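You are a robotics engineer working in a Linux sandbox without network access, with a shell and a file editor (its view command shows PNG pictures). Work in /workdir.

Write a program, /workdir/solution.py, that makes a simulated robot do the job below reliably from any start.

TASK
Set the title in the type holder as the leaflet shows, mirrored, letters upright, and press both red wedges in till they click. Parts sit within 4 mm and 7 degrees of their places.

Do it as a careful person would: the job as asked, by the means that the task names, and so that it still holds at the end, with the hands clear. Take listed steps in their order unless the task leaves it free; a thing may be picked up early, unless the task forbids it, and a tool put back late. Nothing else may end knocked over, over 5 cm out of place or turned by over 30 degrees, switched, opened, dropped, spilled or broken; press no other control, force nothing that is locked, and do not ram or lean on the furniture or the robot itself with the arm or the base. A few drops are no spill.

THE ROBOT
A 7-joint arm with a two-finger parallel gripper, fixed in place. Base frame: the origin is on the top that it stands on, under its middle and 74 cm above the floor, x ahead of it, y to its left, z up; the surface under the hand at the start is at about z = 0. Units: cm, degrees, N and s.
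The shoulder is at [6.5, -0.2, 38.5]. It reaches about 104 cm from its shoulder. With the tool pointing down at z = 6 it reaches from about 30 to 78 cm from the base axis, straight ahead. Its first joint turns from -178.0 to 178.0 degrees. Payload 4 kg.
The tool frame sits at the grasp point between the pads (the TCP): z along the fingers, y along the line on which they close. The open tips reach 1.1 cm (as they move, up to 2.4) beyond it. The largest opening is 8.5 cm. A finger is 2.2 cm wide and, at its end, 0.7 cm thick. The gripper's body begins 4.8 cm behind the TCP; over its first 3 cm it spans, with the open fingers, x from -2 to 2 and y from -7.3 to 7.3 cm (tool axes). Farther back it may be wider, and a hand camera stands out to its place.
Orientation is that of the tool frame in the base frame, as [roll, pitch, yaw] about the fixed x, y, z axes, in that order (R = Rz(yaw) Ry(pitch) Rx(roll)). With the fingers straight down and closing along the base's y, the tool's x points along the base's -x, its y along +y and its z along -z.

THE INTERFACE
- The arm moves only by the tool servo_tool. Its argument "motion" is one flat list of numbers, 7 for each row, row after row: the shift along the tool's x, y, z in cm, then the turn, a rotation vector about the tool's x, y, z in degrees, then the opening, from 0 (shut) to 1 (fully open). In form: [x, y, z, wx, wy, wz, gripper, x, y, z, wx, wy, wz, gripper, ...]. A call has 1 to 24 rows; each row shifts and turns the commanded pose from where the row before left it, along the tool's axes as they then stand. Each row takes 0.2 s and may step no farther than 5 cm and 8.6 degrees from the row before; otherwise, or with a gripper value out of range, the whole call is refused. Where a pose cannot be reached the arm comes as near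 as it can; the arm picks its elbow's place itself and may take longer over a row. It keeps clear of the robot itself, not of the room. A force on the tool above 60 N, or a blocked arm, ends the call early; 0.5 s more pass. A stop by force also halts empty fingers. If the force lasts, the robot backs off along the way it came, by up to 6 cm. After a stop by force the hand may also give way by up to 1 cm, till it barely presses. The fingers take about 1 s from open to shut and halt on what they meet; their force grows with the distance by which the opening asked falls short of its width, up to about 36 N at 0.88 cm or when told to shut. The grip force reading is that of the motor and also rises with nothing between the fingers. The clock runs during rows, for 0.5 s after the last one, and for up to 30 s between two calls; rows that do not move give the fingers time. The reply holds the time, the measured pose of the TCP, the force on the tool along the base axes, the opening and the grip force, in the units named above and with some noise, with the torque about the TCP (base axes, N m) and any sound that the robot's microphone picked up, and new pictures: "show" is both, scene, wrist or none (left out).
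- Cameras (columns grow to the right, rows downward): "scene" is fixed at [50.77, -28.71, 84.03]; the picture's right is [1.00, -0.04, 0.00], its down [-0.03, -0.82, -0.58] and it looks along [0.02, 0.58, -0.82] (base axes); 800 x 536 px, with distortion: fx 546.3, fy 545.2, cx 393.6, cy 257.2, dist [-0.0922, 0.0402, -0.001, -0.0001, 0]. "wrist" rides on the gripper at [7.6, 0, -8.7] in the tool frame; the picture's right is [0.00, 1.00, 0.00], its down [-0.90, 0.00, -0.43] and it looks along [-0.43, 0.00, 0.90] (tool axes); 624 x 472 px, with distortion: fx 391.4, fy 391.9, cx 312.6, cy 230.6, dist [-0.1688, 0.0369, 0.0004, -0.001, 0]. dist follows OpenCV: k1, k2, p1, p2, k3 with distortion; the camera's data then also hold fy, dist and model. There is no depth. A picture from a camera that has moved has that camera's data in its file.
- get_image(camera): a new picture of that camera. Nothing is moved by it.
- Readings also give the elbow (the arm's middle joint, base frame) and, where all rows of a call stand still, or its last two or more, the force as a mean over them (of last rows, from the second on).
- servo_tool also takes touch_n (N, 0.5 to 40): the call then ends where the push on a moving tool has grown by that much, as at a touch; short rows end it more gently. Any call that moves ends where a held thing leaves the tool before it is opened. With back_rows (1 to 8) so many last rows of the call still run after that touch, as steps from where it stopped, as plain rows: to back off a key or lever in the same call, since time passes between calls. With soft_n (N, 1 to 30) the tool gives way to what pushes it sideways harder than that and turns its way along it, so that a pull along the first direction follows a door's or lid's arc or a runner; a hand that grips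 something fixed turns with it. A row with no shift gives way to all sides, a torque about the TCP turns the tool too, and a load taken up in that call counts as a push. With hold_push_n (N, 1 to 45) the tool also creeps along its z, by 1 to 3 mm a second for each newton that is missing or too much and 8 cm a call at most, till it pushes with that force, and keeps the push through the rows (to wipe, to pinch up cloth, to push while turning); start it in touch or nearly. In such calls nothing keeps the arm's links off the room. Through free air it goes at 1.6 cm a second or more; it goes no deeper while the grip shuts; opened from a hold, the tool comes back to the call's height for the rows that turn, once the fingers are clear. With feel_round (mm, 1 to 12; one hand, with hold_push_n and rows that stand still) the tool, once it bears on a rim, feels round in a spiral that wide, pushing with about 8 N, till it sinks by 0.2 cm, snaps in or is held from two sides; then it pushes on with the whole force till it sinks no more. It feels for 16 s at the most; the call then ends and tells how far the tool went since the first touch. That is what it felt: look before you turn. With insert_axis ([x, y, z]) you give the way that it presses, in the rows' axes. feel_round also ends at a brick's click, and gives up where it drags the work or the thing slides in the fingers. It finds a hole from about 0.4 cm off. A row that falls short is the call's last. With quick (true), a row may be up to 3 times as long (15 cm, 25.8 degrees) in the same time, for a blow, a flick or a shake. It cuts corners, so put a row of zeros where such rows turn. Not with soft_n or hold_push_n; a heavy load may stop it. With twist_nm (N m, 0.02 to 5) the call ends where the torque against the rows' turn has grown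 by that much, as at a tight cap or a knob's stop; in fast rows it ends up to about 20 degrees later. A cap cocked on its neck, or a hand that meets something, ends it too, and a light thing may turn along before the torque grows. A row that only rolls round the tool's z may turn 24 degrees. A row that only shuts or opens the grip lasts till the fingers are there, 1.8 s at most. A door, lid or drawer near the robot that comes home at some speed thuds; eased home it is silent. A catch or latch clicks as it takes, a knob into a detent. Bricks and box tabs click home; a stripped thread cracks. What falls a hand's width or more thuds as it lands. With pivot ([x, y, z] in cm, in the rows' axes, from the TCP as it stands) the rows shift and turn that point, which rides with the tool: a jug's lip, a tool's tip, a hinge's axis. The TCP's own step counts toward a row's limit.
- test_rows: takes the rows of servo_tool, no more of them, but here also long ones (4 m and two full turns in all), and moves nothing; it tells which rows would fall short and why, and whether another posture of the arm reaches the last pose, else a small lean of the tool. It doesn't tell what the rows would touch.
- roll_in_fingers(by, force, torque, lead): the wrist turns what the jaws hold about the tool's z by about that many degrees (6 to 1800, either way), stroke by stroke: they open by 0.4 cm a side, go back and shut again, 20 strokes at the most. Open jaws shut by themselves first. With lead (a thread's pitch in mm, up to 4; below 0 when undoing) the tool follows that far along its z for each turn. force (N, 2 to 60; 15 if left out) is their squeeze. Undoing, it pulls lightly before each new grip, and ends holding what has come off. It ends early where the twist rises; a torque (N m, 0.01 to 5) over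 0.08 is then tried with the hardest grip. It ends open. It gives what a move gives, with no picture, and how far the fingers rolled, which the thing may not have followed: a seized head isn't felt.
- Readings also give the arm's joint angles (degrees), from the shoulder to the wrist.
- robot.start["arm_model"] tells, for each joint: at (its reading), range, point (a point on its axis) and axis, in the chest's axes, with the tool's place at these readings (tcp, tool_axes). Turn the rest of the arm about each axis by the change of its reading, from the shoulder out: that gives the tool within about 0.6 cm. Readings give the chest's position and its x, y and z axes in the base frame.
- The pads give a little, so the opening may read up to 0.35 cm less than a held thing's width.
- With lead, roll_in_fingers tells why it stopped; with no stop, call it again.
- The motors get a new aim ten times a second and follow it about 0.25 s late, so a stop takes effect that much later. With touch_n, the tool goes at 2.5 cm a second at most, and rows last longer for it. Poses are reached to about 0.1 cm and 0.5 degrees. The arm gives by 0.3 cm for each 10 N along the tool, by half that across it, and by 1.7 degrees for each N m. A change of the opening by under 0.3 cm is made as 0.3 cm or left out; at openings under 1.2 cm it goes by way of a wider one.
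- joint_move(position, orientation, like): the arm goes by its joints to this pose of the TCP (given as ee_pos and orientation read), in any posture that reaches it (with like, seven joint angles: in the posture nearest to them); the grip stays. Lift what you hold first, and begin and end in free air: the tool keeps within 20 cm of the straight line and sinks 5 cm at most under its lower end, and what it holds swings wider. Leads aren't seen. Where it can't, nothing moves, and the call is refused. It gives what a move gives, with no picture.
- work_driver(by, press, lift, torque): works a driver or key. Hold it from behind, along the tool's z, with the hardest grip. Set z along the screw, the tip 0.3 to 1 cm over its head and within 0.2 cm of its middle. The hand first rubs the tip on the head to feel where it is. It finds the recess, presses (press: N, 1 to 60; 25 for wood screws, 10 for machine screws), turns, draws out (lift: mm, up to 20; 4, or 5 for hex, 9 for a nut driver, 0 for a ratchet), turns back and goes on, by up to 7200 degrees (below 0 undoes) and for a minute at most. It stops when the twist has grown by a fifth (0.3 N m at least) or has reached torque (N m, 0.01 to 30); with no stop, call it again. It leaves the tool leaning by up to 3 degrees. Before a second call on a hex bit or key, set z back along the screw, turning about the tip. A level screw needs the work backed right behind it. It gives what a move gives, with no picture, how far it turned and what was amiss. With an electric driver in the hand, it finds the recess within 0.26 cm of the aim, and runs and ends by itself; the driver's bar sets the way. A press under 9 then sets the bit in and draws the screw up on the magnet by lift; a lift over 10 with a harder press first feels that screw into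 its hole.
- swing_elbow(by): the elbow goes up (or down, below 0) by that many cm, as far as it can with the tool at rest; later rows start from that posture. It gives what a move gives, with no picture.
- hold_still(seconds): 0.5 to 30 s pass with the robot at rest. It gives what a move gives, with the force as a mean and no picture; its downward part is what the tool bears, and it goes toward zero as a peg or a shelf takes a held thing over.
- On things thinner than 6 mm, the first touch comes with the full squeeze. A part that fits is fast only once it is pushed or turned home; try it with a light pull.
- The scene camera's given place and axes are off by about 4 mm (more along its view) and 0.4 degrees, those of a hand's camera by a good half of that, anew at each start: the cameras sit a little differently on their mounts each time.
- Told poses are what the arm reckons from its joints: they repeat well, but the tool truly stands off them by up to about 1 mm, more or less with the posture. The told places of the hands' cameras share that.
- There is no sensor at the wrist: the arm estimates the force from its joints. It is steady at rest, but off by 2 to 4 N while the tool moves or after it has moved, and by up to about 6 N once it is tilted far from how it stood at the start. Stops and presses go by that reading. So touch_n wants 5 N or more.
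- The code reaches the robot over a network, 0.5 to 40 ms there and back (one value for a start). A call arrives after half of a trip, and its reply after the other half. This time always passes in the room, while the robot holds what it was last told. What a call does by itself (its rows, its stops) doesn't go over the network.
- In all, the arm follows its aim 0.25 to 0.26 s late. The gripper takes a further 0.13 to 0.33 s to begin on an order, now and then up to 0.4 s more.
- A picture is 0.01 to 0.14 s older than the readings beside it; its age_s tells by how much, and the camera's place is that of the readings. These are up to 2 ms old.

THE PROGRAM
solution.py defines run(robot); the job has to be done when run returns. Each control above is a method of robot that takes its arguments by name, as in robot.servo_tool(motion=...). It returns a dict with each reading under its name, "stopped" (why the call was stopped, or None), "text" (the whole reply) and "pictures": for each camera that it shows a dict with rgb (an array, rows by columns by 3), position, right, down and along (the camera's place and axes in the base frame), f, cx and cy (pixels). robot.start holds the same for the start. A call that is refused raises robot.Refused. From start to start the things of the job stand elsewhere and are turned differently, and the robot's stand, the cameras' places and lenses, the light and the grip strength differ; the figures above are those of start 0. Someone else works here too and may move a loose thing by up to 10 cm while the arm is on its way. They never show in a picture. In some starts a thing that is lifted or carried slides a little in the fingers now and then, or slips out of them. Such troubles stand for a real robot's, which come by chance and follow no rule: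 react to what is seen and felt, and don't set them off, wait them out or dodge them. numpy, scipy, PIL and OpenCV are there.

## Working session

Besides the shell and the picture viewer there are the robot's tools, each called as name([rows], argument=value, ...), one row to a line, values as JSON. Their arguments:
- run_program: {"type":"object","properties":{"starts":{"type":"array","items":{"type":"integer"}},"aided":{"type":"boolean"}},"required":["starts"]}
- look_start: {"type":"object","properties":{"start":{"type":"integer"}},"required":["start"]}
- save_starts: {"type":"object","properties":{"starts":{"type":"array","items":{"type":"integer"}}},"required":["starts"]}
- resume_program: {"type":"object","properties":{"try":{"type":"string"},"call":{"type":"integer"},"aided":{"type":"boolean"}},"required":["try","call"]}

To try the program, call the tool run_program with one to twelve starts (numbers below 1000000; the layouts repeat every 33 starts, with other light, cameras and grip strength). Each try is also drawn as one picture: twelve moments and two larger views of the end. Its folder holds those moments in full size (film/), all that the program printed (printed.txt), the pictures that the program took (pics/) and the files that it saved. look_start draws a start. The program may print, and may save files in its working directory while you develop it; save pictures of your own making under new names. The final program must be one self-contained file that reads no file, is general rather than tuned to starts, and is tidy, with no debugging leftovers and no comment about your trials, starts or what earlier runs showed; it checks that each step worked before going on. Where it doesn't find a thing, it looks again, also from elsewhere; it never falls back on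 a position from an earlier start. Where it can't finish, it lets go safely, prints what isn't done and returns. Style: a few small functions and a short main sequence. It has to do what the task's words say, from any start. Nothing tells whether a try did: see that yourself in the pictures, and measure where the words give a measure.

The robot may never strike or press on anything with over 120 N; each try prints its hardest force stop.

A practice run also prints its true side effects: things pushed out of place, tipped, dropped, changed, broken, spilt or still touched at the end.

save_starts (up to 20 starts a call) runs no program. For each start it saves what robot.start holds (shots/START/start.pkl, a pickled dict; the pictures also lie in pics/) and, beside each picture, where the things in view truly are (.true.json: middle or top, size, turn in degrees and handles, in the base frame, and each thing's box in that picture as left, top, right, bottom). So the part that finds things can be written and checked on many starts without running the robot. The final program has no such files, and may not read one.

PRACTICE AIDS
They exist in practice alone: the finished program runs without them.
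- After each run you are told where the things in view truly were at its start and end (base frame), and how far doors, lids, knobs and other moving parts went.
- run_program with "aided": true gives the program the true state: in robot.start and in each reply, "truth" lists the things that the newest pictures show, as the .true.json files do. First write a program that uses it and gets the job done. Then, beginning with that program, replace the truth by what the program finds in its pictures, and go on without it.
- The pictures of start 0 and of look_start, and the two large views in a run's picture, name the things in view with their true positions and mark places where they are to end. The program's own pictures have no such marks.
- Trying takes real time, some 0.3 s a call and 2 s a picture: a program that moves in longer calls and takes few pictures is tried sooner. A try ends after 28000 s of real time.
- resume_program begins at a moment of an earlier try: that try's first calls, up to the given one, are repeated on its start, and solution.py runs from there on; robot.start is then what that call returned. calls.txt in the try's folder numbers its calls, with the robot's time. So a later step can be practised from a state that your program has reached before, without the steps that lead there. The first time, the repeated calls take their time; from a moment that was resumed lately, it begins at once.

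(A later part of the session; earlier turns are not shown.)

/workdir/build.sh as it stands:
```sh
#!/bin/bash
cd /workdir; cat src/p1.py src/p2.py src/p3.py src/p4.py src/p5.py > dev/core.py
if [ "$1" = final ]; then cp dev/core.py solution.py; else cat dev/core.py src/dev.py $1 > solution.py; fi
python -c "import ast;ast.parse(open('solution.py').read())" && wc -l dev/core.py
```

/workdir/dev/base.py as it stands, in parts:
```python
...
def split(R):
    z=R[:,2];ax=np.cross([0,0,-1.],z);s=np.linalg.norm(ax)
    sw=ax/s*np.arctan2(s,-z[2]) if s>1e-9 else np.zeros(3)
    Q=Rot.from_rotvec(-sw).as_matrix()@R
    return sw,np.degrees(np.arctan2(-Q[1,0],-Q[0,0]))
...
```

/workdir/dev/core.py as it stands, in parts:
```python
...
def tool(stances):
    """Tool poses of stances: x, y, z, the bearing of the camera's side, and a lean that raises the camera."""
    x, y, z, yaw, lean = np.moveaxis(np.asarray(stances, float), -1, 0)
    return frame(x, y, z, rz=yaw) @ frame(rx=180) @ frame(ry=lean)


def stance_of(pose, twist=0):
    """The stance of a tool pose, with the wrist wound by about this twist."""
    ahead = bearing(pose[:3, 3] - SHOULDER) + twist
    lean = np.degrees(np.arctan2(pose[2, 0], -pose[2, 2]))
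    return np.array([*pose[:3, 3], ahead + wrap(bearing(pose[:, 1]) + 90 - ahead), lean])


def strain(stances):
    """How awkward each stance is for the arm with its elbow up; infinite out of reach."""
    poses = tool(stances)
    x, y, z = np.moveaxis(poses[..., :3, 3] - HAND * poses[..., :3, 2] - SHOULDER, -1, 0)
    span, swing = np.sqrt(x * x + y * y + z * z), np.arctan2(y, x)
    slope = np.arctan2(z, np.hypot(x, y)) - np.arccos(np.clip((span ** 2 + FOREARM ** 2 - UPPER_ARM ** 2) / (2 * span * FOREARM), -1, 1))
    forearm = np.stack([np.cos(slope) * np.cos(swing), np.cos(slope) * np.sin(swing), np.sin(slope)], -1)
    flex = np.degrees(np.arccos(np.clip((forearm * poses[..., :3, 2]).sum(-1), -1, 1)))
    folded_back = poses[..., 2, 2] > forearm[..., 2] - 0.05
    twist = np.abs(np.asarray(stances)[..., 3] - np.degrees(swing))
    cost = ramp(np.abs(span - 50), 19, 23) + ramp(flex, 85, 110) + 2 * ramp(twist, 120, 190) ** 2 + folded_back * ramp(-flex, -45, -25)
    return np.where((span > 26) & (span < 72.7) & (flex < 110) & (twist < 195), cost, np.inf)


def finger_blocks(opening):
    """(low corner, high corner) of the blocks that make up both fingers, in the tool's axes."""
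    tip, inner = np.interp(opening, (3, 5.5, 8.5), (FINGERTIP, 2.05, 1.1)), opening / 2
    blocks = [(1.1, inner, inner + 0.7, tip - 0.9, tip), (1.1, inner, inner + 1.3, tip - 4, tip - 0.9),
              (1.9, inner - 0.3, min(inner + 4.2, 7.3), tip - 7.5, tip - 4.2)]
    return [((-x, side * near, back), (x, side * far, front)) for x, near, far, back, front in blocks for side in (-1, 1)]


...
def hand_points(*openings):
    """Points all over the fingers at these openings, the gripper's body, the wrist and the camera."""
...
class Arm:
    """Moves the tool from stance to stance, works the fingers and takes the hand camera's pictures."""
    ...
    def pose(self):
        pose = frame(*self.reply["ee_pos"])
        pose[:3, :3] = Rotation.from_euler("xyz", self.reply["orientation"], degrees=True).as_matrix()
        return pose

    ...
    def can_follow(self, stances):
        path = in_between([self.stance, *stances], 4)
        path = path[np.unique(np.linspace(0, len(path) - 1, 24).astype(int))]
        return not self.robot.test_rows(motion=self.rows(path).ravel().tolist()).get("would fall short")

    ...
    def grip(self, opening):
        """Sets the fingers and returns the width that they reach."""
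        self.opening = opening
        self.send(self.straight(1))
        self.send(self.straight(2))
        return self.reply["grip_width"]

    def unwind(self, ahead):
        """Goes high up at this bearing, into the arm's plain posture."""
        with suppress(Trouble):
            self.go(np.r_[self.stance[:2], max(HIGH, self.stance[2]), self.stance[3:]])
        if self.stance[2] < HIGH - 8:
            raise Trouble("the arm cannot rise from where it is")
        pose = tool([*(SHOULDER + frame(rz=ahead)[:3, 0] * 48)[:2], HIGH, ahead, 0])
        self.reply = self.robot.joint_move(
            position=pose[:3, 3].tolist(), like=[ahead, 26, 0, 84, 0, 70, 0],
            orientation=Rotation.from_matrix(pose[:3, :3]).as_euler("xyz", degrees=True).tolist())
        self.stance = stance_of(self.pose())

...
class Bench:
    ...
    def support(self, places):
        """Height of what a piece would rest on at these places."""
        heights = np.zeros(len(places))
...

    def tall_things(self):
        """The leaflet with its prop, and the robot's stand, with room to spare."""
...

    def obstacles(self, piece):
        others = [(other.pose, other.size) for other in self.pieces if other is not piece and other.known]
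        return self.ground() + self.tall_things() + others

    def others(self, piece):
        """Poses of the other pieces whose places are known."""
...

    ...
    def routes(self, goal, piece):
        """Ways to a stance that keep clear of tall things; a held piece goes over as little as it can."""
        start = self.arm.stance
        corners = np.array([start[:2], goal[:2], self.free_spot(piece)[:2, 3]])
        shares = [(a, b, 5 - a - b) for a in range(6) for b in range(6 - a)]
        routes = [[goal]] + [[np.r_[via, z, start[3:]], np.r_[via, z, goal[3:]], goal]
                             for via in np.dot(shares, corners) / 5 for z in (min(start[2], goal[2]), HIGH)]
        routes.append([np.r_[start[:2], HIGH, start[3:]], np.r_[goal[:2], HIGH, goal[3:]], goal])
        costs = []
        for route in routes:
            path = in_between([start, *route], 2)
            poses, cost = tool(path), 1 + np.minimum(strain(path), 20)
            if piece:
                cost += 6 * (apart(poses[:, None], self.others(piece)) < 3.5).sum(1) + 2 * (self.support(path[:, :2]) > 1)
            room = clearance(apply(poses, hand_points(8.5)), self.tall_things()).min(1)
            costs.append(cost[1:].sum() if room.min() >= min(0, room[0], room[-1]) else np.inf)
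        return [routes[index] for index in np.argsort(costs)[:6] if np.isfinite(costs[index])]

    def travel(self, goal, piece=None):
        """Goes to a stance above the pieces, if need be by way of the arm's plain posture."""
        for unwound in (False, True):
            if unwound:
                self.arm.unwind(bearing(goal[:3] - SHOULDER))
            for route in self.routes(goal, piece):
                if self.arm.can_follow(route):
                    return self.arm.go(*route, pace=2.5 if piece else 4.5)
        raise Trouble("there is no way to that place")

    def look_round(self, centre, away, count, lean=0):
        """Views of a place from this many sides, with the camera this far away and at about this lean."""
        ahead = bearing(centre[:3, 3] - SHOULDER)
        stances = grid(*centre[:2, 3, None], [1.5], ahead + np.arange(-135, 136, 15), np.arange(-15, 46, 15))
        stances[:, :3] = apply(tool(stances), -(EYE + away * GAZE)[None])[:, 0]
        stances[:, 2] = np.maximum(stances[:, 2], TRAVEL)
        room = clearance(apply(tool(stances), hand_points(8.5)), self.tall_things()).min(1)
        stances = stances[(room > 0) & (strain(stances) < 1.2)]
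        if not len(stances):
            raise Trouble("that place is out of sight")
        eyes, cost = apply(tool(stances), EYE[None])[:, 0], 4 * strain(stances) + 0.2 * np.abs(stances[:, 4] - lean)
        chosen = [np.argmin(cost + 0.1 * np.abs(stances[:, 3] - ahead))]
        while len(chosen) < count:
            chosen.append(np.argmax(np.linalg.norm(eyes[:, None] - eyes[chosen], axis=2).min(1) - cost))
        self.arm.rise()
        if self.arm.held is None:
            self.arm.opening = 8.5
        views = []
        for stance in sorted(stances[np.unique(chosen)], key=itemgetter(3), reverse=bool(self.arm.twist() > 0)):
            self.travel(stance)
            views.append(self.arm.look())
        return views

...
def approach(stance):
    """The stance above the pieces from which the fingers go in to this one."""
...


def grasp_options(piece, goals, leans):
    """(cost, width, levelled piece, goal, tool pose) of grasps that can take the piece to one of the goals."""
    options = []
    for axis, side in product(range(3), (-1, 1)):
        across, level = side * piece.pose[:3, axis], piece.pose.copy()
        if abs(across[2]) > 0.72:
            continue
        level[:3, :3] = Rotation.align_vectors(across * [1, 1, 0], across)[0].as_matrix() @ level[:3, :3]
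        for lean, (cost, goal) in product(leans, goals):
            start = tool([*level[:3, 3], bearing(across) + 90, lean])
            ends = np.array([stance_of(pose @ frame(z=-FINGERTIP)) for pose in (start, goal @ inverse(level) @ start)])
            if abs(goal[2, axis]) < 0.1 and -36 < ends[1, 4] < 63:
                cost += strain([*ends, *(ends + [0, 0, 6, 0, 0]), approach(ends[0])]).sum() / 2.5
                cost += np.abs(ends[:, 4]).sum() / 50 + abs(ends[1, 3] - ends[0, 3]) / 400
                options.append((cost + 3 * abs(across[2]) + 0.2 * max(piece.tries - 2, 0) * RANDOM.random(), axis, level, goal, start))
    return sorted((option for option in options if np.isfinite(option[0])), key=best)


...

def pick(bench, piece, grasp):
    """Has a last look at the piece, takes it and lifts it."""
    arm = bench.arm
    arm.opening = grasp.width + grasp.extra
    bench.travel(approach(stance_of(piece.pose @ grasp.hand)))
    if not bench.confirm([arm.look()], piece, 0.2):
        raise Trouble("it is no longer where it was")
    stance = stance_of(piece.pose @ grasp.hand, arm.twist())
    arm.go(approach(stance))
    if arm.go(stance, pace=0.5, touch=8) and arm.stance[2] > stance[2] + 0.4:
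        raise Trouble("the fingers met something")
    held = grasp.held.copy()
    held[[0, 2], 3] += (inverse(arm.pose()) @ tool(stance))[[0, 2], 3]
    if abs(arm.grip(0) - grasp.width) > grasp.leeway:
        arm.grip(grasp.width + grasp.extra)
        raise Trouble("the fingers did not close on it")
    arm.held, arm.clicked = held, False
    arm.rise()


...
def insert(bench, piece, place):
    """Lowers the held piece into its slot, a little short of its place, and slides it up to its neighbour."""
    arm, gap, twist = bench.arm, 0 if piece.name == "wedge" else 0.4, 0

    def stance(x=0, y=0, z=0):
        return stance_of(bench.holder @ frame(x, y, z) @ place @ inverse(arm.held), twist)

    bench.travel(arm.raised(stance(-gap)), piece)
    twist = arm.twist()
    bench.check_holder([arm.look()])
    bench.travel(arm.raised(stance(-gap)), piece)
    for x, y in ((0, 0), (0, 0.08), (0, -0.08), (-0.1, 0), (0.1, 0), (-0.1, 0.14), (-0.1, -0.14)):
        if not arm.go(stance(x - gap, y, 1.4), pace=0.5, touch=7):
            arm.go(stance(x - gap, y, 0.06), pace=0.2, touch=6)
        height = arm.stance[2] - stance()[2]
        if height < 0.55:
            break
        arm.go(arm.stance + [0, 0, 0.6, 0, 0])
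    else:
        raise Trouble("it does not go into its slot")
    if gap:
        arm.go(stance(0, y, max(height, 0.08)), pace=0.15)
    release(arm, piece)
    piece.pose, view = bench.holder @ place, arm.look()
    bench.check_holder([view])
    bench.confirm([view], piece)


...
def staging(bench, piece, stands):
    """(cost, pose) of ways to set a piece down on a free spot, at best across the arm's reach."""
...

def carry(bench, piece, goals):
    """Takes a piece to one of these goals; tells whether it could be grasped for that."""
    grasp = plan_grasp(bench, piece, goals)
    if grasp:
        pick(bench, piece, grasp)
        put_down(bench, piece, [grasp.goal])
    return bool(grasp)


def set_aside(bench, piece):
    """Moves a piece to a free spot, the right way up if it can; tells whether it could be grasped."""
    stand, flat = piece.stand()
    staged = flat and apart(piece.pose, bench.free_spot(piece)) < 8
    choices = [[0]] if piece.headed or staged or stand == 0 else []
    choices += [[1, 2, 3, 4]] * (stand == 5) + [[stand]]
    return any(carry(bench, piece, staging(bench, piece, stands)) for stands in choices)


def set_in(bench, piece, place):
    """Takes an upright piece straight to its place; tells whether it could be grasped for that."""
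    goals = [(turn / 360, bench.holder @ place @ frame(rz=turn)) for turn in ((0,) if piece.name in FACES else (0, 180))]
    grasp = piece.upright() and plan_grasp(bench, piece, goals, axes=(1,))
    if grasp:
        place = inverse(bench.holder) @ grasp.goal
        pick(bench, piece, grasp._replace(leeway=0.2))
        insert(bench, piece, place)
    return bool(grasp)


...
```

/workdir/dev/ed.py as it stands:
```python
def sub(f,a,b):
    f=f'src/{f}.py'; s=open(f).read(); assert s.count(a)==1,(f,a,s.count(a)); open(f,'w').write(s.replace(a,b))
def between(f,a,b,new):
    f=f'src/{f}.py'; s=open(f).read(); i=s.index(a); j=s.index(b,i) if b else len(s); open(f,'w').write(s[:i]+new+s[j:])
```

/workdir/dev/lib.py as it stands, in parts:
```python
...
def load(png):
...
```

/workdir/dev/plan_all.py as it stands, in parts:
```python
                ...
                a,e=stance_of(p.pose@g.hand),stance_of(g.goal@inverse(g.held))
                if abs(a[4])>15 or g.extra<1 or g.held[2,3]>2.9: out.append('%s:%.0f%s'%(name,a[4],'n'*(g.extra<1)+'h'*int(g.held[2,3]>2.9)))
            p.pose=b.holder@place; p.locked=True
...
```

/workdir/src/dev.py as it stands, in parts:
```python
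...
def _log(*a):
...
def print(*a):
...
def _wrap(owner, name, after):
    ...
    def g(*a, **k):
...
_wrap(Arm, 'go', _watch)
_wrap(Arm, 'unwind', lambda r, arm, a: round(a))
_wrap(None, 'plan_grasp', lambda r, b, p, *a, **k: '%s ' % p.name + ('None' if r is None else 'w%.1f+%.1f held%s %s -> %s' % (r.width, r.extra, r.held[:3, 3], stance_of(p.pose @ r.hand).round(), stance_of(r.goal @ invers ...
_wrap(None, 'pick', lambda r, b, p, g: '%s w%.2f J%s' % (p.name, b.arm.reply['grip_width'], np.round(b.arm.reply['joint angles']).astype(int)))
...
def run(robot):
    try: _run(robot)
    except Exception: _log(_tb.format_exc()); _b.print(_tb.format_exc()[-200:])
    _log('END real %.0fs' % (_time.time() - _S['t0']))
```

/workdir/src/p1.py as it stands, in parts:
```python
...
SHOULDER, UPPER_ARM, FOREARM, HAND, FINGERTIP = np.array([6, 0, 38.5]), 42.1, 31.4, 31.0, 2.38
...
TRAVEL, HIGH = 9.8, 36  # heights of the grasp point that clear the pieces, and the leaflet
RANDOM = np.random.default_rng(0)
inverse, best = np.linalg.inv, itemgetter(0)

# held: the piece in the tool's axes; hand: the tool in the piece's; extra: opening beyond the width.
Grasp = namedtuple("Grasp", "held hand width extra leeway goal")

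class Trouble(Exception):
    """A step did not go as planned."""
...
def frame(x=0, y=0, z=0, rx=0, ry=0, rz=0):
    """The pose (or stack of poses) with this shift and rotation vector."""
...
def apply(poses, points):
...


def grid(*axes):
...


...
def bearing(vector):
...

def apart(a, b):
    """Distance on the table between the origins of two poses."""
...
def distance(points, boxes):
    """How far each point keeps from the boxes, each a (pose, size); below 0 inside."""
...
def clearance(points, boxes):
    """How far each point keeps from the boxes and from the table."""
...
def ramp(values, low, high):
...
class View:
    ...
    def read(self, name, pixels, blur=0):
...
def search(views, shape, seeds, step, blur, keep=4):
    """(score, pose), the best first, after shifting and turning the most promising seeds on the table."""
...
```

```bash
cd /workdir && cat > dev/offs.py <<'E'
import sys,re,glob
for f in sorted(glob.glob(f'runs/{sys.argv[1]}*/log.txt')):
    out=[]
    for l in open(f):
        l=re.sub(r' +',' ',l)
        m=re.search(r'plan_grasp (\w+) w.*-> \[(.*)\]',l)
        if m: st=list(map(float,m[2].split()))
        m=re.search(r'calibrate .* y(-?\d+)',l)
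        if m: hy=int(m[1])
        m=re.search(r'insert (\w+) known=\w+ off\[([^\]]*)\]',l)
        if m: out.append('%s%s%.0f:%.0f'%(m[1][0],'+-'[abs((st[3]-hy+180)%360-180)>90].replace('+','>').replace('-','<'),st[4]+0,100*float(m[2].split()[0])))
    print(f.split('/')[1][9:],*out)
E
python dev/offs.py 018; w(){ awk -F'[][ ]+' -v a=$2 -v b=$3 '{t=$2+0} t>=a&&t<=b' runs/$1/log.txt | sed 's/  */ /g' | cut -c1-170; echo; }; w 018_start118 660 720; w 018_start113 135 156; w 018_start28 565 593
```

```text
104 M>-20:0 I<0:-2 N<0:-6 U<10:-2 T>-30:-12 E<0:4 S>-30:-6 w<0:-1 s<0:3 2>0:-6 0>0:2 2>0:-0 6>0:-2 s<0:5 w<0:-2
106 M>-10:-14 I<0:-15 N<0:-7 U<10:-2 T>-30:-13 E<0:-6 S>-30:-21 w<0:-1 s<0:6 2>0:3 0<0:4 2>0:-5 6>0:-1 s<0:4 w<0:1
108 M>-30:-12 I>-30:-14 N>0:-1 U>-30:-18 T>-30:-17 E>-30:-3 S>-30:-14 w>0:-11 s>0:-10 2>0:3 0>0:2 2>0:-2 6>0:1 s>0:-7 w<0:-4
109 M>-30:-6 I>-30:-11 N>0:-1 U>-30:-14 T>-30:-3 E>-30:-12 S>-30:-3 w>0:-4 s>0:-13 2>0:1 0>0:2 2>0:-2 6>0:2 s>0:-10 w<0:0
111 M>-30:-2 I>0:-0 N>0:-8 U>-30:-6 T>-30:-5 E>0:1 S>-10:-0 w>0:-4 s>0:3 2>0:-7 0>0:-4 2>0:-0 6>0:-1 s>10:5 w>0:-4
113 M>-30:-0 I<0:-11 N<0:-5 U<0:-5 T<40:-36 T<0:-3 E<0:-0 S>-10:-2 w<0:-4 s>0:-7 2>0:-5 0>0:-5 2>0:-18 6>0:-18 s<10:13
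117 M>-30:-3 I>0:-2 N<0:-13 U>-10:-2 T>-30:-16 E>-10:0 S>-10:-5 w<0:-4 s<0:4 2>0:-3 0>0:-7 2>0:-5 6>0:-5 s>10:-5 w<0:-2
118 M>-20:-3 I>0:-4 N>-30:-4 U>-30:-18 T>-30:-4 E>-30:-10 S>-30:-19 w>0:-1 s>0:-4 2>0:-6 0>0:3 2>10:-11 6>0:1 s>10:-2 w<0:-3
28 M<0:-5 I<0:-5 N<10:-1 U<10:-1 T<20:-11 E<10:-9 S<10:-1 w<0:-0 s<-10:-4 2<0:-8 0<-10:2 2>0:4 6<0:-2 s>-20:9 w>0:-2
31 M<-10:-3 I>0:-2 N<0:-2 U<0:1 T<0:-1 E<0:-2 S<0:-4 w<-30:-13 s<-30:-9 2>50:-2 0>50:-0 2<0:-5 6>0:-5 s<-30:-1 w<0:6
53 M>-30:-6 I>-30:-21 N>0:1 U>-30:-29 U>0:-10 T>-30:-4 E>0:2 S>-30:-7 w>0:-5 s>0:-1 2>0:0 0>0:-4 2>0:0 6>0:-2 s>0:5 w>0:-2
57 M<0:-2 I>0:-24 N<0:-1 U<0:-1 T<0:-2 E<40:-47 E<0:-1 S<0:-7 w<0:-0 s<-10:-4 2>0:-18 0>0:1 2>10:-3 6<0:-0 s<-10:0 w<0:0
[ 666 v73] note wedge (54.70 3.49 0.70 y-57 up[1.0, 0.0, -0.0]) headed=False fit 1.41 TRUE d[-0. 0.01 0. ] y94 t90 
[ 666 v73] survey [54.54 3.48] r8 lost: [] 21s
[ 666 v73] plan_grasp wedge w1.8+1.4 held[-0.2 0. 2.58] [ 55. 2. 3. -86. -30.] -> [ 53. 5. 3. -41. 60.] 
[ 671 v74] refit confirm wedge 1.49 d[-0. 0.04] 0.0 TRUE d[0.03 0.11 0. ] y94 t90 
[ 680 v74] pick wedge w1.80 J[-35 61 -35 91 2 43 -74] 28s
[ 688 v74] go RAISED stopped in row 7: the arm was blocked (forearm on something outside); 
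[ 688 v74] go RAISED stopped in row 7: the arm was blocked (forearm on something outside); 
[ 688 v74] put_down RAISED stopped in row 7: the arm was blocked (forearm on something outside); 
[ 688 v74] PRINT wedge: stopped in row 7: the arm was blocked (forearm on something outside); the commanded pose is now the measured one
[ 702 v74] put_down wedge (54.63 3.51 0.76 y-101 up[1.0, -0.0, -0.0]) 28s
[ 716 v77] note wedge (54.55 3.60 0.70 y-12 up[1.0, 0.0, -0.0]) headed=False fit 1.42 TRUE d[ 0.05 -0. 0. ] y139 t90 
[ 716 v77] survey [54.63 3.51] r8 lost: [] 25s
[ 716 v77] plan_grasp wedge w1.8+1.4 held[-0.2 0. 2.58] [ 56. 3. 3. -41. -30.] -> [ 53. 5. 3. -41. 60.] 

[ 145 v16] refit confirm M 0.97 d[-0. 0.04] -0.1 TRUE d[ 0.02 -0.02 0. ] y154 t0 
[ 145 v16] insert M known=True off[-0. 0.04 -0. ] J[ 16 45 1 136 141 30 -3] 37s
[ 145 v16] plan_grasp I w1.8+1.4 held[-0.8 0. 2.18] [ 38. -5. 4. -142. 0.] -> [ 51. -1. 5. -26. -0.] 
[ 154 v16] go RAISED the arm fell short of its aim
[ 154 v16] go RAISED the arm fell short of its aim
[ 154 v16] pick RAISED the arm fell short of its aim
[ 154 v16] PRINT I: the arm fell short of its aim
[ 154 v16] can_follow NO [[37.0, -7.0, 10.0, -113.0, -15.0]] from [ 48. 1. 10. -65. -8.] J[40.6, 89.1, 95.4, 109.4, 93.2, -102.3, -175.5] 
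[ 154 v16] can_follow NO [[45.0, -6.0, 10.0, -65.0, -8.0], [45.0, -6.0, 10.0, -113.0, -15.0], [37.0, -7.0, 10.0, -113.0, -15.0]] from [ 48. 1. 10. -65. -8.] J[40.6, 89.1,
[ 154 v16] can_follow NO [[48.0, -5.0, 10.0, -65.0, -8.0], [48.0, -5.0, 10.0, -113.0, -15.0], [37.0, -7.0, 10.0, -113.0, -15.0]] from [ 48. 1. 10. -65. -8.] J[40.6, 89.1,
[ 154 v16] can_follow NO [[46.0, -1.0, 10.0, -65.0, -8.0], [46.0, -1.0, 10.0, -113.0, -15.0], [37.0, -7.0, 10.0, -113.0, -15.0]] from [ 48. 1. 10. -65. -8.] J[40.6, 89.1,
[ 154 v16] can_follow NO [[48.0, 1.0, 10.0, -65.0, -8.0], [48.0, 1.0, 10.0, -113.0, -15.0], [37.0, -7.0, 10.0, -113.0, -15.0]] from [ 48. 1. 10. -65. -8.] J[40.6, 89.1, 9
[ 154 v16] can_follow NO [[43.0, -8.0, 10.0, -65.0, -8.0], [43.0, -8.0, 10.0, -113.0, -15.0], [37.0, -7.0, 10.0, -113.0, -15.0]] from [ 48. 1. 10. -65. -8.] J[40.6, 89.1,
[ 156 v16] go RAISED the arm fell short of its aim
[ 156 v16] go RAISED the arm fell short of its aim
[ 156 v16] unwind RAISED the arm cannot rise from where it is
[ 156 v16] survey RAISED the arm cannot rise from where it is

[ 576 v59] refit confirm wedge 1.50 d[-0.04 0.04] 6.0 TRUE d[ 0.03 0.05 -0. ] y-93 t0 
[ 585 v59] pick wedge w1.79 J[ 103 74 53 98 -28 78 -130] 37s
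[ 592 v60] go RAISED the arm fell short of its aim
[ 592 v60] go RAISED the arm fell short of its aim
[ 592 v60] insert RAISED the arm fell short of its aim
[ 592 v60] PRINT wedge: the arm fell short of its aim
```

```bash
cd /workdir && grep -n -E " 6(7[5-9]|8[0-9])\.[0-9]* ?s" runs/018_start118/calls.txt | cut -c1-200 | head -20; head -3 runs/018_start118/calls.txt | cut -c1-200; cat dev/kin.py | head -60
```

```text
433:433 675.9 s servo_tool
434:434 677.2 s servo_tool
435:435 678.1 s servo_tool
436:436 679.6 s servo_tool
437:437 679.7 s test_rows
438:438 683.2 s servo_tool
439:439 686.3 s servo_tool
440:440 688.1 s servo_tool
441:441 689.6 s servo_tool
442:442 689.7 s test_rows
1 3.1 s servo_tool
2 11.0 s joint_move
3 11.0 s test_rows
from scipy.optimize import least_squares
class Kin:
    def __init__(s,start):
        m=start['arm_model'];c=np.array(start['chest position']);A=np.array(start['chest axes'])
        s.at=np.array(m['at']);s.lim=np.array(m['range'])
        s.pt=c+np.array(m['point'])@A;s.ax=np.array(m['axis'])@A;s.ax/=np.linalg.norm(s.ax,axis=1)[:,None]
        s.tcp=c+np.array(m['tcp'])@A;s.R0=(np.array(m['tool_axes'])@A).T
    def fk(s,q):
        Rs=Rot.from_rotvec(s.ax*np.radians(q-s.at)[:,None]).as_matrix()
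        R=np.eye(3);t=np.zeros(3);pts=[];axs=[]
        for i in range(7):
            pts.append(R@s.pt[i]+t);axs.append(R@s.ax[i])
            t=t+R@(s.pt[i]-Rs[i]@s.pt[i]);R=R@Rs[i]
        return R@s.tcp+t,R@s.R0,np.array(pts),np.array(axs)
    def ik(s,p,R,q,margin=6,n=60):
        q=np.array(q,float);lo,hi=s.lim[:,0]+margin,s.lim[:,1]-margin
        for k in range(n):
            t,Q,pts,axs=s.fk(q)
            e=np.r_[p-t,20*Rot.from_matrix(R@Q.T).as_rotvec()]
            J=np.radians(np.r_[np.cross(axs,t-pts).T,20*axs.T])
            W=np.diag([1,1,.15,1,1,1,1.])
            free=np.ones(7)
            for _ in range(3):
                Wf=W*free
                dq=Wf@J.T@np.linalg.solve(J@Wf@J.T+2e-4*np.eye(6),e)
                hit=((q<=lo)&(dq<0))|((q>=hi)&(dq>0))
                if not hit.any():break
                free[hit]=0
            if np.linalg.norm(e)<.02:return q
            q=np.clip(q+dq*min(1,25/max(1e-9,np.abs(dq).max())),lo,hi)
        return None
```

```bash
cd /workdir && cat > solution.py <<'E'
import numpy as np, cv2
def run(robot):
    s=robot.start
    print({k:s[k] for k in ('ee_pos','orientation','joint angles','elbow','wrist_force','stopped')})
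    print(s.get('arm_model'))
    r=robot.test_rows(motion=[0,0,-3,0,0,0,0,0,0,-3,0,-8,0,0]); print({k:v for k,v in r.items() if k!='pictures'})
    cv2.imwrite('scene_now.png',robot.get_image(camera='scene')['pictures']['scene']['rgb'][:,:,::-1])
E
grep "pick \|insert \|NO" runs/018_start118/log.txt | tail -8 | cut -c1-120; python - <<'E'
import pickle
s=pickle.load(open('/workdir/shots/118/start.pkl','rb')); print(s['arm_model'])
E
```

```text
[ 595 v66] insert 6 known=True off[ 0.01 -0.02  0.  ] J[ 27  47   2 100  -4  33 -45] 34s
[ 607 v67] pick spacer w1.80 J[ 32  69 -11  47  12  55  -2] 23s
[ 624 v69] insert spacer known=True off[-0.02 -0.01 -0.  ] J[ 40  44  11 110   2  20 -58] 44s
[ 637 v70] pick wedge w3.40 J[ 37  77   8  34  10  44 -36] 24s
[ 680 v74] pick wedge w1.80 J[-35  61 -35  91   2  43 -74] 28s
[ 733 v78] pick wedge w1.80 J[-24  70 -38  65  17  76 -48] 22s
[ 776 v82] pick wedge w1.80 J[ -4  49 -13  96  16  36 -57] 27s
[ 802 v84] insert wedge known=True off[-0.03 -0.04  0.  ] J[ -3  60 -54 105  64  52  74] 62s
{'at': [-14.82, 25.11, -47.95, 108.78, 22.38, 55.92, 136.73], 'range': [[-175.0, 175.0], [-126.0, 126.0], [-175.0, 175.0], [2.0, 145.0], [-175.0, 175.0], [-117.0, 117.0], [-175.0, 175.0]], 'point': [[6.0, 0.0, -12.83], [5.86, -0.52, 0.0], [14.33, -3.42, 19.05], [22.66, -5.18, 38.3], [34.92, 7.17, 26.82], [41.29, 13.2, 20.88], [41.27, 13.2, 4.13]], 'axis': [[0.0, 0.0, 1.0], [0.2558, 0.9667, 0.0], [-0.4103, 0.1086, -0.9055], [-0.4786, 0.8195, 0.3151], [-0.6028, -0.5677, 0.5607], [-0.6856, 0.728, -0.0001], [0.0003, 0.0004, 1.0]], 'slides': [False, False, False, False, False, False, False], 'tcp': [41.27, 13.2, -10.07], 'tool_axes': [[-1.0, -0.0002, 0.0003], [-0.0002, 1.0, -0.0004], [-0.0003, -0.0004, -1.0]]}
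```

resume_program(try="018_start118", call=438)

```text
start 118: the program ran to its end; ended at 683 s after 2 calls; force stops 0; side effects: gild key0 is still touched; picture: runs/019_start118/film.png
truly, at the start (base frame, cm): type holder middle [51.6, 22.2, 1.2], turned -23.0 degrees; letter m type middle [30.1, 17.6, 1.9], turned 47.0 degrees; letter i type middle [34.5, 13.3, 1.9], turned 50.0 degrees; letter n type middle [35.2, 5.2, 1.9], turned 47.0 degrees; letter u type middle [30.8, 9.6, 1.9], turned 48.0 degrees; letter t type middle [22.8, 10.3, 1.9], turned 50.0 degrees; letter e type middle [31.5, 1.5, 1.9], turned 41.0 degrees; letter s type middle [26.4, 14.0, 1.9], turned 41.0 degrees; spacer block middle [56.8, 44.4, 1.8], turned 48.0 degrees; figure two type middle [60.5, 48.1, 1.9], turned 50.0 degrees; figure zero type middle [61.9, 32.0, 1.9], turned 48.0 degrees; figure two type middle [61.2, 40.0, 1.9], turned 47.0 degrees; figure six type middle [53.2, 40.7, 1.9], turned 39.0 degrees; spacer block middle [64.9, 43.7, 1.8], turned 39.0 degrees; locking wedge middle [79.7, 42.0, 0.7], turned 97.0 degrees; locking wedge middle [73.7, 44.1, 0.7], turned 134.0 degrees
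truly, at the end (base frame, cm): type holder middle [51.6, 22.2, 1.2], turned -23.0 degrees; letter m type middle [57.6, 22.6, 2.8], turned -23.0 degrees; letter i type middle [56.1, 23.2, 2.8], turned -23.0 degrees; letter n type middle [54.8, 23.8, 2.8], turned -23.0 degrees; letter u type middle [53.2, 24.5, 2.8], turned -23.0 degrees; letter t type middle [51.6, 25.1, 2.8], turned -25.0 degrees; spacer block middle [55.3, 18.1, 2.7], turned -23.0 degrees; locking wedge middle [54.6, 3.6, 8.5], turned 139.0 degrees; letter type tray middle [30.8, 9.6, 0.7], turned 45.0 degrees; letter r type middle [27.2, 5.9, 1.9], turned 39.0 degrees; figure five type middle [57.5, 36.3, 1.9], turned 41.0 degrees; figure type tray middle [61.2, 40.0, 0.7], turned 45.0 degrees; spine title leaflet middle [26.3, 40.5, 13.3], turned 41.0 degrees
{'ee_pos': [53.0, 4.96, 10.02], 'orientation': [-179.9, -60.2, -41.0], 'joint angles': [82.2, 86.8, 59.7, 122.5, 43.0, -3.3, -146.7], 'elbow': [12.5, 41.51, 40.3], 'wrist_force': [-0.1, 0.9, 0.7], 'stopped': None}
{'at': [-14.82, 25.11, -47.95, 108.78, 22.38, 55.92, 136.73], 'range': [[-175.0, 175.0], [-126.0, 126.0], [-175.0, 175.0], [2.0, 145.0], [-175.0, 175.0], [-117.0, 117.0], [-175.0, 175.0]], 'point': [[6.0, 0.0, -12.83], [5.86, -0.52, 0.0], [14.33, -3.42, 19.05], [22.66, -5.18, 38.3], [34.92, 7.17, 26.82], [41.29, 13.2, 20.88], [41.27, 13.2, 4.13]], 'axis': [[0.0, 0.0, 1.0], [0.2558, 0.9667, 0.0], [-0.4103, 0.1086, -0.9055], [-0.4786, 0.8195, 0.3151], [-0.6028, -0.5677, 0.5607], [-0.6856, 0.728, -0.0001], [0.0003, 0.0004, 1.0]], 'slides': [False, False, False, False, False, False, False], 'tcp': [41.27, 13.2, -10.07], 'tool_axes': [[-1.0, -0.0002, 0.0003], [-0.0002, 1.0, -0.0004], [-0.0003, -0.0004, -1.0]]}
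{'stopped': None, 'text': 'every row is in reach', 'every row is in reach': ''}
```

```bash
cd /workdir && cat dev/core.py > solution.py && cat >> solution.py <<'E'
def run(robot):
    arm=Arm(robot); arm.opening=0; arm.stance=stance_of(arm.pose())
    def show(t): print(t,arm.reply['clock'],np.round(arm.reply['joint angles']).astype(int),np.round(arm.reply['elbow']),stance_of(arm.pose()).round(2))
    def sw(by):
        try: arm.reply=robot.swing_elbow(by=by); show('sw'); print(arm.reply['stopped'],arm.reply['text'][-90:].replace('\n',' ') if by==30 else '')
        except robot.Refused as e: print('REF',e)
    def go(*s):
        try: arm.go(*map(np.array,s)); show('go')
        except Trouble as e: show(str(e))
    show('0'); sw(30); sw(20)
    go([53,5,5,-41,60]); go([53,5,10,-41,60]); go([53,5,10,0,0]); sw(20)
    go([53,5,10,-120,-15]); sw(20); go([53,5,10,120,-15]); sw(20)
    go([53,5,12,90,60]); sw(20); go([53,5,10,0,0]); sw(20)
    go([48,0,10,154,-30]); sw(20); go([38,-5,10,-142,0]); sw(20)
E
```

```text
(no output)
```

resume_program(try="018_start118", call=438)

```text
start 118: the program ran to its end; ended at 735 s after 20 calls; force stops 0; side effects: gild key0 is still touched; picture: runs/020_start118/film.png
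truly, at the start (base frame, cm): type holder middle [51.6, 22.2, 1.2], turned -23.0 degrees; letter m type middle [30.1, 17.6, 1.9], turned 47.0 degrees; letter i type middle [34.5, 13.3, 1.9], turned 50.0 degrees; letter n type middle [35.2, 5.2, 1.9], turned 47.0 degrees; letter u type middle [30.8, 9.6, 1.9], turned 48.0 degrees; letter t type middle [22.8, 10.3, 1.9], turned 50.0 degrees; letter e type middle [31.5, 1.5, 1.9], turned 41.0 degrees; letter s type middle [26.4, 14.0, 1.9], turned 41.0 degrees; spacer block middle [56.8, 44.4, 1.8], turned 48.0 degrees; figure two type middle [60.5, 48.1, 1.9], turned 50.0 degrees; figure zero type middle [61.9, 32.0, 1.9], turned 48.0 degrees; figure two type middle [61.2, 40.0, 1.9], turned 47.0 degrees; figure six type middle [53.2, 40.7, 1.9], turned 39.0 degrees; spacer block middle [64.9, 43.7, 1.8], turned 39.0 degrees; locking wedge middle [79.7, 42.0, 0.7], turned 97.0 degrees; locking wedge middle [73.7, 44.1, 0.7], turned 134.0 degrees
truly, at the end (base frame, cm): type holder middle [51.6, 22.2, 1.2], turned -23.0 degrees; letter m type middle [57.6, 22.6, 2.8], turned -23.0 degrees; letter i type middle [56.1, 23.2, 2.8], turned -23.0 degrees; letter n type middle [54.8, 23.8, 2.8], turned -23.0 degrees; letter u type middle [53.2, 24.5, 2.8], turned -23.0 degrees; letter t type middle [51.6, 25.1, 2.8], turned -25.0 degrees; letter e type middle [50.2, 25.7, 2.8], turned -23.0 degrees; letter s type middle [48.8, 26.3, 2.8], turned -23.0 degrees; spacer block middle [55.3, 18.1, 2.7], turned -23.0 degrees; figure two type middle [51.0, 19.9, 2.8], turned -23.0 degrees; figure zero type middle [52.2, 19.4, 2.8], turned -23.0 degrees; figure two type middle [53.4, 18.9, 2.8], turned -23.0 degrees;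 figure six type middle [49.7, 20.5, 2.8], turned -23.0 degrees; spacer block middle [47.6, 21.4, 2.7], turned -23.0 degrees; locking wedge middle [38.2, -4.9, 7.3], turned 38.0 degrees; locking wedge middle [47.4, 26.9, 3.1], turned 158.0 degrees
0 683.2 [  82   87   60  122   43   -3 -147] [12. 42. 40.] [ 53.     4.96  10.02 -40.91  60.2 ]
sw 688.6 [ 75  78  48 122 -76 -12 -24] [17. 40. 47.] [ 52.98   4.95   9.95 -41.    60.  ]
None , 0.0], [0.0, 1.0, 0.0], [0.0, 0.0, 1.0]] hardest press of base, trunk or arm so far: 52 N
sw 690.7 [ 50  65  12 122 -79 -50  -9] [31. 29. 56.] [ 53.     4.96   9.95 -41.01  60.  ]
None 
go 691.8 [ 49  73  12 118 -78 -50 -14] [33. 30. 51.] [ 52.93   4.99   4.98 -41.    60.  ]
go 693.0 [ 50  65  13 121 -80 -49  -9] [31. 29. 56.] [ 53.05   5.02  10.06 -40.91  60.  ]
go 695.6 [ 16  47  15 102 -20  34  12] [36.  8. 67.] [52.99  5.03 10.02  0.1   0.1 ]
sw 696.5 [ 16  47  15 102 -20  34  12] [36.  8. 67.] [52.99  5.02 10.02  0.1   0.1 ]
None 
go 700.6 [ 17  48  29 111 -66  38 -60] [36.  9. 67.] [  52.96    5.      9.98 -120.05  -14.8 ]
sw 702.0 [  5  45  11 110 -51  28 -71] [36.  2. 68.] [  52.94    5.01    9.99 -119.95  -14.9 ]
None 
go 709.8 [  7  47 -13 106  49  33  62] [36.  3. 67.] [ 52.99   5.05   9.97 119.95 -15.2 ]
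sw 711.1 [ 15  46  -1 107  35  28  73] [35.  7. 68.] [ 52.99   5.07   9.98 119.97 -15.2 ]
None 
go 714.0 [-52  79 -48  88  -7  52 120] [ 31. -33.  47.] [52.96  4.95 11.96 89.95 60.1 ]
sw 716.5 [-27  66  -3  89 -53  71 155] [ 40. -18.  56.] [52.99  4.96 11.98 89.97 60.1 ]
None 
go 720.4 [ -17   54  -37  100 -135  -43  136] [ 38. -10.  64.] [53.01  5.02  9.99  0.1  -0.4 ]
sw 721.9 [  -5   48  -18  100 -157  -35  154] [37. -4. 67.] [53.02  5.02 10.03  0.2  -0.3 ]
None 
the arm fell short of its aim 724.8 [ -27   92  -94   97  -89 -107  175] [ 43. -20.  37.] [ 50.87   2.78  10.    65.22 -12.8 ]
sw 725.6 [ -27   91  -92   97  -90 -105  175] [ 43. -20.  38.] [ 50.84   2.81  10.    65.2  -12.8 ]
None 
go 732.5 [-55  77 -81 129 -94 -75 -34] [ 29. -34.  48.] [  38.02   -5.05    9.97 -141.8     0.  ]
sw 735.0 [ -37   46  -40  129 -112  -30  -19] [ 30. -19.  68.] [  38.04   -5.01   10.01 -141.7     0.  ]
None
```

```bash
cd /workdir && python - <<'E'
exec(open('dev/ed.py').read())
between('p3','def strain(stances):','def finger_blocks','''def forearm_of(poses):
    """The wrist's place and the way from the elbow to it at these tool poses, with the elbow up."""
    wrist = poses[..., :3, 3] - HAND * poses[..., :3, 2]
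    x, y, z = np.moveaxis(wrist - SHOULDER, -1, 0)
    span, swing = np.sqrt(x * x + y * y + z * z), np.arctan2(y, x)
    bend = np.arccos(np.clip((span ** 2 + FOREARM ** 2 - UPPER_ARM ** 2) / (2 * span * FOREARM), -1, 1))
    slope = np.arctan2(z, np.hypot(x, y)) - bend
    return wrist, np.stack([np.cos(slope) * np.cos(swing), np.cos(slope) * np.sin(swing), np.sin(slope)], -1)


def strain(stances):
    """How awkward each stance is for the arm; infinite out of reach."""
    poses = tool(stances)
    wrist, forearm = forearm_of(poses)
    span = np.linalg.norm(wrist - SHOULDER, axis=-1)
    flex = np.degrees(np.arccos(np.clip((forearm * poses[..., :3, 2]).sum(-1), -1, 1)))
    twist = np.abs(np.asarray(stances)[..., 3] - bearing((wrist - SHOULDER).T))
    folded_back = (poses[..., 2, 2] > forearm[..., 2] - 0.05) * ramp(-flex, -45, -25)
    cost = ramp(np.abs(span - 50), 19, 23) + ramp(flex, 85, 110) + 2 * ramp(twist, 120, 190) ** 2 + folded_back
    return np.where((span > 25.5) & (span < 72.7) & (flex < 110) & (twist < 195), cost, np.inf)


''')
sub('p3','''    def unwind(self, ahead):
        """Goes high up at this bearing, into the arm's plain posture."""
        with suppress(Trouble):
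            self.go(np.r_[self.stance[:2], max(HIGH, self.stance[2]), self.stance[3:]])
        if self.stance[2] < HIGH - 8:
            raise Trouble("the arm cannot rise from where it is")
''','''    def lift_elbow(self):
        """Brings the elbow back up where it has swung out to the side."""
        wrist, forearm = forearm_of(self.pose())
        for _ in range(2):
            sag = (wrist - FOREARM * forearm)[2] - self.reply["elbow"][2]
            if sag > 5:
                with suppress(self.robot.Refused):
                    self.reply = self.robot.swing_elbow(by=float(min(2 * sag, 30)))

    def unwind(self, ahead):
        """Goes high up at this bearing, into the arm's plain posture."""
        for ease in (0, 20, 20):
            x, y, z, yaw, lean = self.stance
            with suppress(Trouble):
                self.go(np.array([x, y, max(HIGH, z), yaw - ease * np.sign(self.reply["joint angles"][6]), lean]))
            if self.stance[2] > HIGH - 8:
                break
            self.lift_elbow()
        else:
            raise Trouble("the arm cannot rise from where it is")
''')
sub('p4','''    def obstacles(self, piece):''','''    def headroom(self, stances):
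        """How far the hand and the forearm, bent or in line with it, keep from the tall things."""
        poses, tall = tool(stances), self.tall_things()
        wrist, forearm = forearm_of(poses)
        bones = np.array([wrist - length * way for way in (forearm, poses[:, :3, 2]) for length in (5, 10, 15, 20)])
        return np.minimum(distance(apply(poses, hand_points(8.5)), tall).min(1), distance(bones, tall).min(0) - 5)

    def obstacles(self, piece):''')
sub('p4','''            poses, cost = tool(path), 1 + np.minimum(strain(path), 20)
            if piece:
                cost += 6 * (apart(poses[:, None], self.others(piece)) < 3.5).sum(1) + 2 * (self.support(path[:, :2]) > 1)
            room = clearance(apply(poses, hand_points(8.5)), self.tall_things()).min(1)
''','''            cost, room = 1 + np.minimum(strain(path), 20), self.headroom(path)
            if piece:
                cost += 6 * (apart(tool(path)[:, None], self.others(piece)) < 3.5).sum(1)
                cost += 2 * (self.support(path[:, :2]) > 1)
''')
sub('p4','''        for unwound in (False, True):
            if unwound:
                self.arm.unwind(bearing(goal[:3] - SHOULDER))
            for route in self.routes(goal, piece):
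                if self.arm.can_follow(route):
                    return self.arm.go(*route, pace=2.5 if piece else 4.5)
''','''        wrist_flipped = abs(self.arm.reply["joint angles"][4]) > 110
        for unwound in (wrist_flipped and not piece, True):
            if unwound:
                self.arm.unwind(bearing(goal[:3] - SHOULDER))
            for route in self.routes(goal, piece):
                if self.arm.can_follow(route):
                    self.arm.go(*route, pace=2.5 if piece else 4.5)
                    return self.arm.lift_elbow()
''')
sub('p4','''        stances = grid(*centre[:2, 3, None], [1.5], ahead + np.arange(-135, 136, 15), np.arange(-15, 46, 15))
''','''        stances = grid(*centre[:2, 3, None], [1.5], ahead + np.arange(-135, 136, 15), np.arange(-15, 61, 15))
''')
sub('p4','''        room = clearance(apply(tool(stances), hand_points(8.5)), self.tall_things()).min(1)
        stances = stances[(room > 0) & (strain(stances) < 1.2)]
''','''        stances = stances[(self.headroom(stances) > 0) & (strain(stances) < 1.2)]
''')
sub('p1','''# held: the piece in the tool's axes; hand: the tool in the piece's; extra: opening beyond the width.
Grasp = namedtuple("Grasp", "held hand width extra leeway goal")''','''# held: the piece in the tool's axes; hand: the tool in the piece's; widths: the least and most that it may measure.
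Grasp = namedtuple("Grasp", "held hand opening widths goal")''')
between('p5','def grasp_options','def pick','''def grasp_options(piece, goals, axes, skews):
    """(cost, stances, grasp) of grasps at its middle that can take the piece to one of the goals, the best first."""
    options = []
    for axis, side, skew in product(axes, (-1, 1), skews):
        across, squared = side * piece.pose[:3, axis], piece.pose.copy()
        closing = frame(rz=bearing(across) + skew)[:3, 0]
        squared[:3, :3] = Rotation.align_vectors(closing, across)[0].as_matrix() @ piece.pose[:3, :3]
        widths = np.array([piece.size[axis], np.abs(closing @ piece.pose[:3, :3]) @ piece.size])
        for lean, (cost, goal) in product(range(-30, 61, 10), goals):
            hand = tool([*squared[:3, 3], bearing(closing) + 90, lean]) @ frame(z=-FINGERTIP)
            grasp = Grasp(inverse(hand) @ squared, inverse(piece.pose) @ hand, None, widths, goal)
            start, end = stance_of(hand), stance_of(goal @ inverse(grasp.held))
            if abs(across[2]) < 0.72 and abs(goal[2, axis]) < 0.1 and -36 < end[4] < 63:
                stances = np.array([approach(start), start, start + [0, 0, 6, 0, 0], end + [0, 0, 6, 0, 0], end])
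                cost += strain(stances).sum() / 2.5 + (abs(lean) + abs(end[4])) / 50 + abs(end[3] - start[3]) / 400
                cost += 3 * abs(across[2]) + abs(skew) / 15 + 0.2 * max(piece.tries - 2, 0) * RANDOM.random()
                options.append((cost, stances, grasp))
    return sorted((option for option in options if np.isfinite(option[0])), key=best)


def fit_fingers(piece, grasp, obstacles):
    """(worth, grasp) with the fingers set for the firmest hold and the most room, at both ends of the way."""
    shifts = grid(np.arange(-2, 2.01, 0.1), [0], np.arange(-1.6, 1.61, 0.1))
    pad = grid(np.arange(-1.05, 1.1, 0.15), [0], FINGERTIP - np.arange(0.05, 3.5, 0.15))
    area = (np.abs(apply(inverse(grasp.held), pad + shifts[:, None])) < piece.size / 2).all(2).sum(1) * 0.15 ** 2
    shifts, area, fits = shifts[area > 0.2], area[area > 0.2], []
    for extra, cost in ((1.4, 0.15), (0.6, 0.65)):
        points, room = hand_points(grasp.widths[0], round(grasp.widths[1] + extra, 1)), np.inf
        for pose in (piece.pose @ grasp.hand, grasp.goal @ inverse(grasp.held)):
            near = [box for box in obstacles if distance(apply(pose, points), [box]).min() < 3]
            gaps = clearance(apply(pose, points), near)
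            close = points[gaps < max(3, gaps.min() + 0.1)]
            room = np.minimum(room, clearance(apply(pose, close + shifts[:, None]), near).min(1))
        worth = np.minimum(area, 2.2) + 0.3 * np.minimum(room, 0.5) - 12 * np.maximum(0.18 - room, 0)
        worth = np.where(room > 0.02, worth - cost - 0.05 * np.abs(shifts[:, 0]), -np.inf)
        shift = frame(*shifts[worth.argmax()])
        fits.append((worth.max(), grasp._replace(held=inverse(shift) @ grasp.held, hand=grasp.hand @ shift,
                                                 opening=grasp.widths[1] + extra)))
    return max(fits, key=best)


def plan_grasp(bench, piece, goals, axes=(0, 1, 2), skews=(0,)):
    """The best grasp that takes the piece to one of the goals, each a (cost, pose); None if there is none."""
    value, choice = -np.inf, None
    for cost, stances, grasp in grasp_options(piece, goals, axes, skews):
        if 2.2 - cost > value and bench.headroom(stances).min() > 0:
            worth, grasp = fit_fingers(piece, grasp, bench.obstacles(piece))
            if worth - cost > value:
                value, choice = worth - cost, grasp
    return choice


''')
sub('p5','def pick(bench, piece, grasp):','def pick(bench, piece, grasp, leeway):')
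sub('p5','    arm.opening = grasp.width + grasp.extra\n','    arm.opening = grasp.opening\n')
sub('p5','''    if abs(arm.grip(0) - grasp.width) > grasp.leeway:
        arm.grip(grasp.width + grasp.extra)
''','''    if not grasp.widths[0] - leeway < arm.grip(0) < grasp.widths[1] + leeway:
        arm.grip(grasp.opening)
''')
sub('p5','pick(bench, piece, grasp._replace(leeway=0.2))','pick(bench, piece, grasp, 0.2)')
sub('p5','''def carry(bench, piece, goals):
    """Takes a piece to one of these goals; tells whether it could be grasped for that."""
    grasp = plan_grasp(bench, piece, goals)
    if grasp:
        pick(bench, piece, grasp)
''','''def carry(bench, piece, goals, skews=(0,)):
    """Takes a piece to one of these goals; tells whether it could be grasped for that."""
    grasp = plan_grasp(bench, piece, goals, skews=skews)
    if grasp:
        pick(bench, piece, grasp, 0.5)
''')
sub('p5','''    return any(carry(bench, piece, staging(bench, piece, stands)) for stands in choices)
''','''    return (any(carry(bench, piece, staging(bench, piece, stands)) for stands in choices)
            or carry(bench, piece, staging(bench, piece, [stand]), skews=(-42, -28, -14, 14, 28, 42)))
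''')
sub('p5','''    for x, y in ((0, 0), (0, 0.08)''','''    if not gap and not arm.go(stance(-0.4, 0, 3.5), stance(-0.4, 0, 1.4), pace=0.5, touch=7):
        arm.go(stance(0.08, 0, 1.4), stance(0, 0, 1.4), pace=0.15)  # a wedge closes up the line from above the slot
    for x, y in ((0, 0), (0, 0.08)''')
s=open('src/dev.py').read()
s=s.replace("'w%.1f+%.1f held%s %s -> %s' % (r.width, r.extra,","'w%.1f+%.1f held%s %s -> %s' % (r.widths[0], r.opening - r.widths[0],")
s=s.replace("    _log('END real %.0fs' % (_time.time() - _S['t0']))","    _log('END real %.0fs' % (_time.time() - _S['t0']), _S['bench'].arm.reply['text'].split('hardest')[1:], 'unwinds', _S.get('u'), 'lowest elbow', _S.get('e'))")
s=s.replace("_wrap(Arm, 'unwind', lambda r, arm, a: round(a))","_wrap(Arm, 'unwind', lambda r, arm, a: (_S.update(u=_S.get('u', 0) + 1), round(a))[1])\n_wrap(Arm, 'send', lambda r, arm, *a, **k: _S.update(e=min(_S.get('e', 99), arm.reply['elbow'][2])))")
open('src/dev.py','w').write(s)
s=open('dev/plan_all.py').read().replace("g.extra<1","(g.opening-g.widths[1]<1)"); open('dev/plan_all.py','w').write(s)
E
./build.sh; (python dev/plan_all.py 0 17 > dev/pa1.txt 2>&1 &) ; python dev/plan_all.py 17 33 > dev/pa2.txt 2>&1; sleep 30; cat dev/pa1.txt dev/pa2.txt | sed 's/\[lying r[0-9]* up:[^ ]* flat:[-0-9>]* -30>60 -30>60\]/ok/g'
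```

```text
1222 dev/core.py
Traceback (most recent call last):
  File "/workdir/dev/plan_all.py", line 40, in <module>
    if abs(a[4])>15 or (g.opening-g.widths[1]<1) or g.held[2,3]>2.9: out.append('%s:%.0f%s'%(name,a[4],'n'*((g.opening-g.widths[1]<1))+'h'*int(g.held[2,3]>2.9)))
                                                                                                       ~~~^^~~~~~~~~~~~~~~~~~~~~~~~~~~
TypeError: can't multiply sequence by non-int of type 'numpy.bool'
Traceback (most recent call last):
  File "/workdir/dev/plan_all.py", line 40, in <module>
    if abs(a[4])>15 or (g.opening-g.widths[1]<1) or g.held[2,3]>2.9: out.append('%s:%.0f%s'%(name,a[4],'n'*((g.opening-g.widths[1]<1))+'h'*int(g.held[2,3]>2.9)))
                                                                                                       ~~~^^~~~~~~~~~~~~~~~~~~~~~~~~~~
TypeError: can't multiply sequence by non-int of type 'numpy.bool'
```

```bash
cd /workdir && sed -i "s/'n'\*((g.opening/'n'*int((g.opening/" dev/plan_all.py; (python dev/plan_all.py 0 17 > dev/pa1.txt 2>&1 &) ; python dev/plan_all.py 17 33 > dev/pa2.txt 2>&1; sleep 30; cat dev/pa1.txt dev/pa2.txt | sed 's/\[lying r[0-9]* up:[^ ]* flat:[-0-9>]* -30>60 -30>60\]/ok/g'
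```

```text
0 r50 M:-20 T:-30 S:-30 ok 14s
1 r48 M:-30 U:-30 T:-30 S:-30 ok 20s
2 r45 T:40 ok 18s
3 r48 T:-30 ok 17s
4 r47 M:-20 U:-30 T:-30 S:-30 ok 16s
5 r47 M:-20 T:-30 S:-30 ok 23s
6 r48 M:-20 T:-30 S:-30 ok 20s
7 r45 T:-30 S:-30 ok ok 21s
8 r46 T:40 ok 17s
9 r42 M:-30 U:-30 T:-30 E:-30 S:-30 ok 14s
10 r42 M:-30 I:-30 U:-30 T:-30 E:-30 S:-30 ok 14s
11 r49 T:-30 15s
12 r51 M:-30 T:NONE r21 S:-30 ok 19s
13 r52 T:-30 S:-30 ok 15s
14 r49 M:-30 T:40 ok ok 25s
15 r44 M:-20 N:-30 U:-30 T:-30 E:-30 S:-30 ok 17s
16 r47 T:40 ok ok 29s
17 r47 M:-30 U:-30 T:-30 E:-30 S:-30 ok 17s
18 r45 T:-30 ok ok 20s
19 r51 M:-20 N:-30 U:-30 T:-30 E:-30 S:-30 ok ok 23s
20 r44 M:-30 I:-30 U:-30 T:-30 S:-30 ok [lying r79 up:NONE flat:20>20 -30>60 60>-30] 16s
21 r43 M:-30 U:-30 T:40 S:-30 ok 20s
22 r50 T:-30 ok 17s
23 r48 T:40 ok ok 22s
24 r45 E:40 ok 18s
25 r46 T:40 ok ok 20s
26 r52 M:-20 T:NONE r24 S:-30 ok 17s
27 r45 T:NONE r20 ok 15s
28 r51 T:20 spacer:-20 wedge:NONE r25 17s
29 r49 M:-20 I:-20 N:-30 U:-30 T:NONE r19 E:-30 S:-30 ok [lying r80 up:NONE flat:20>20 -30>60 60>-30] 22s
30 r47 T:-30 S:-30 ok 18s
31 r29 wedge:60 spacer:-30 2:50 0:50 2:50 spacer:-30 ok 38s
32 r48 M:-30 N:-30 U:-30 T:-30 E:-30 S:-30 ok ok 21s
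```

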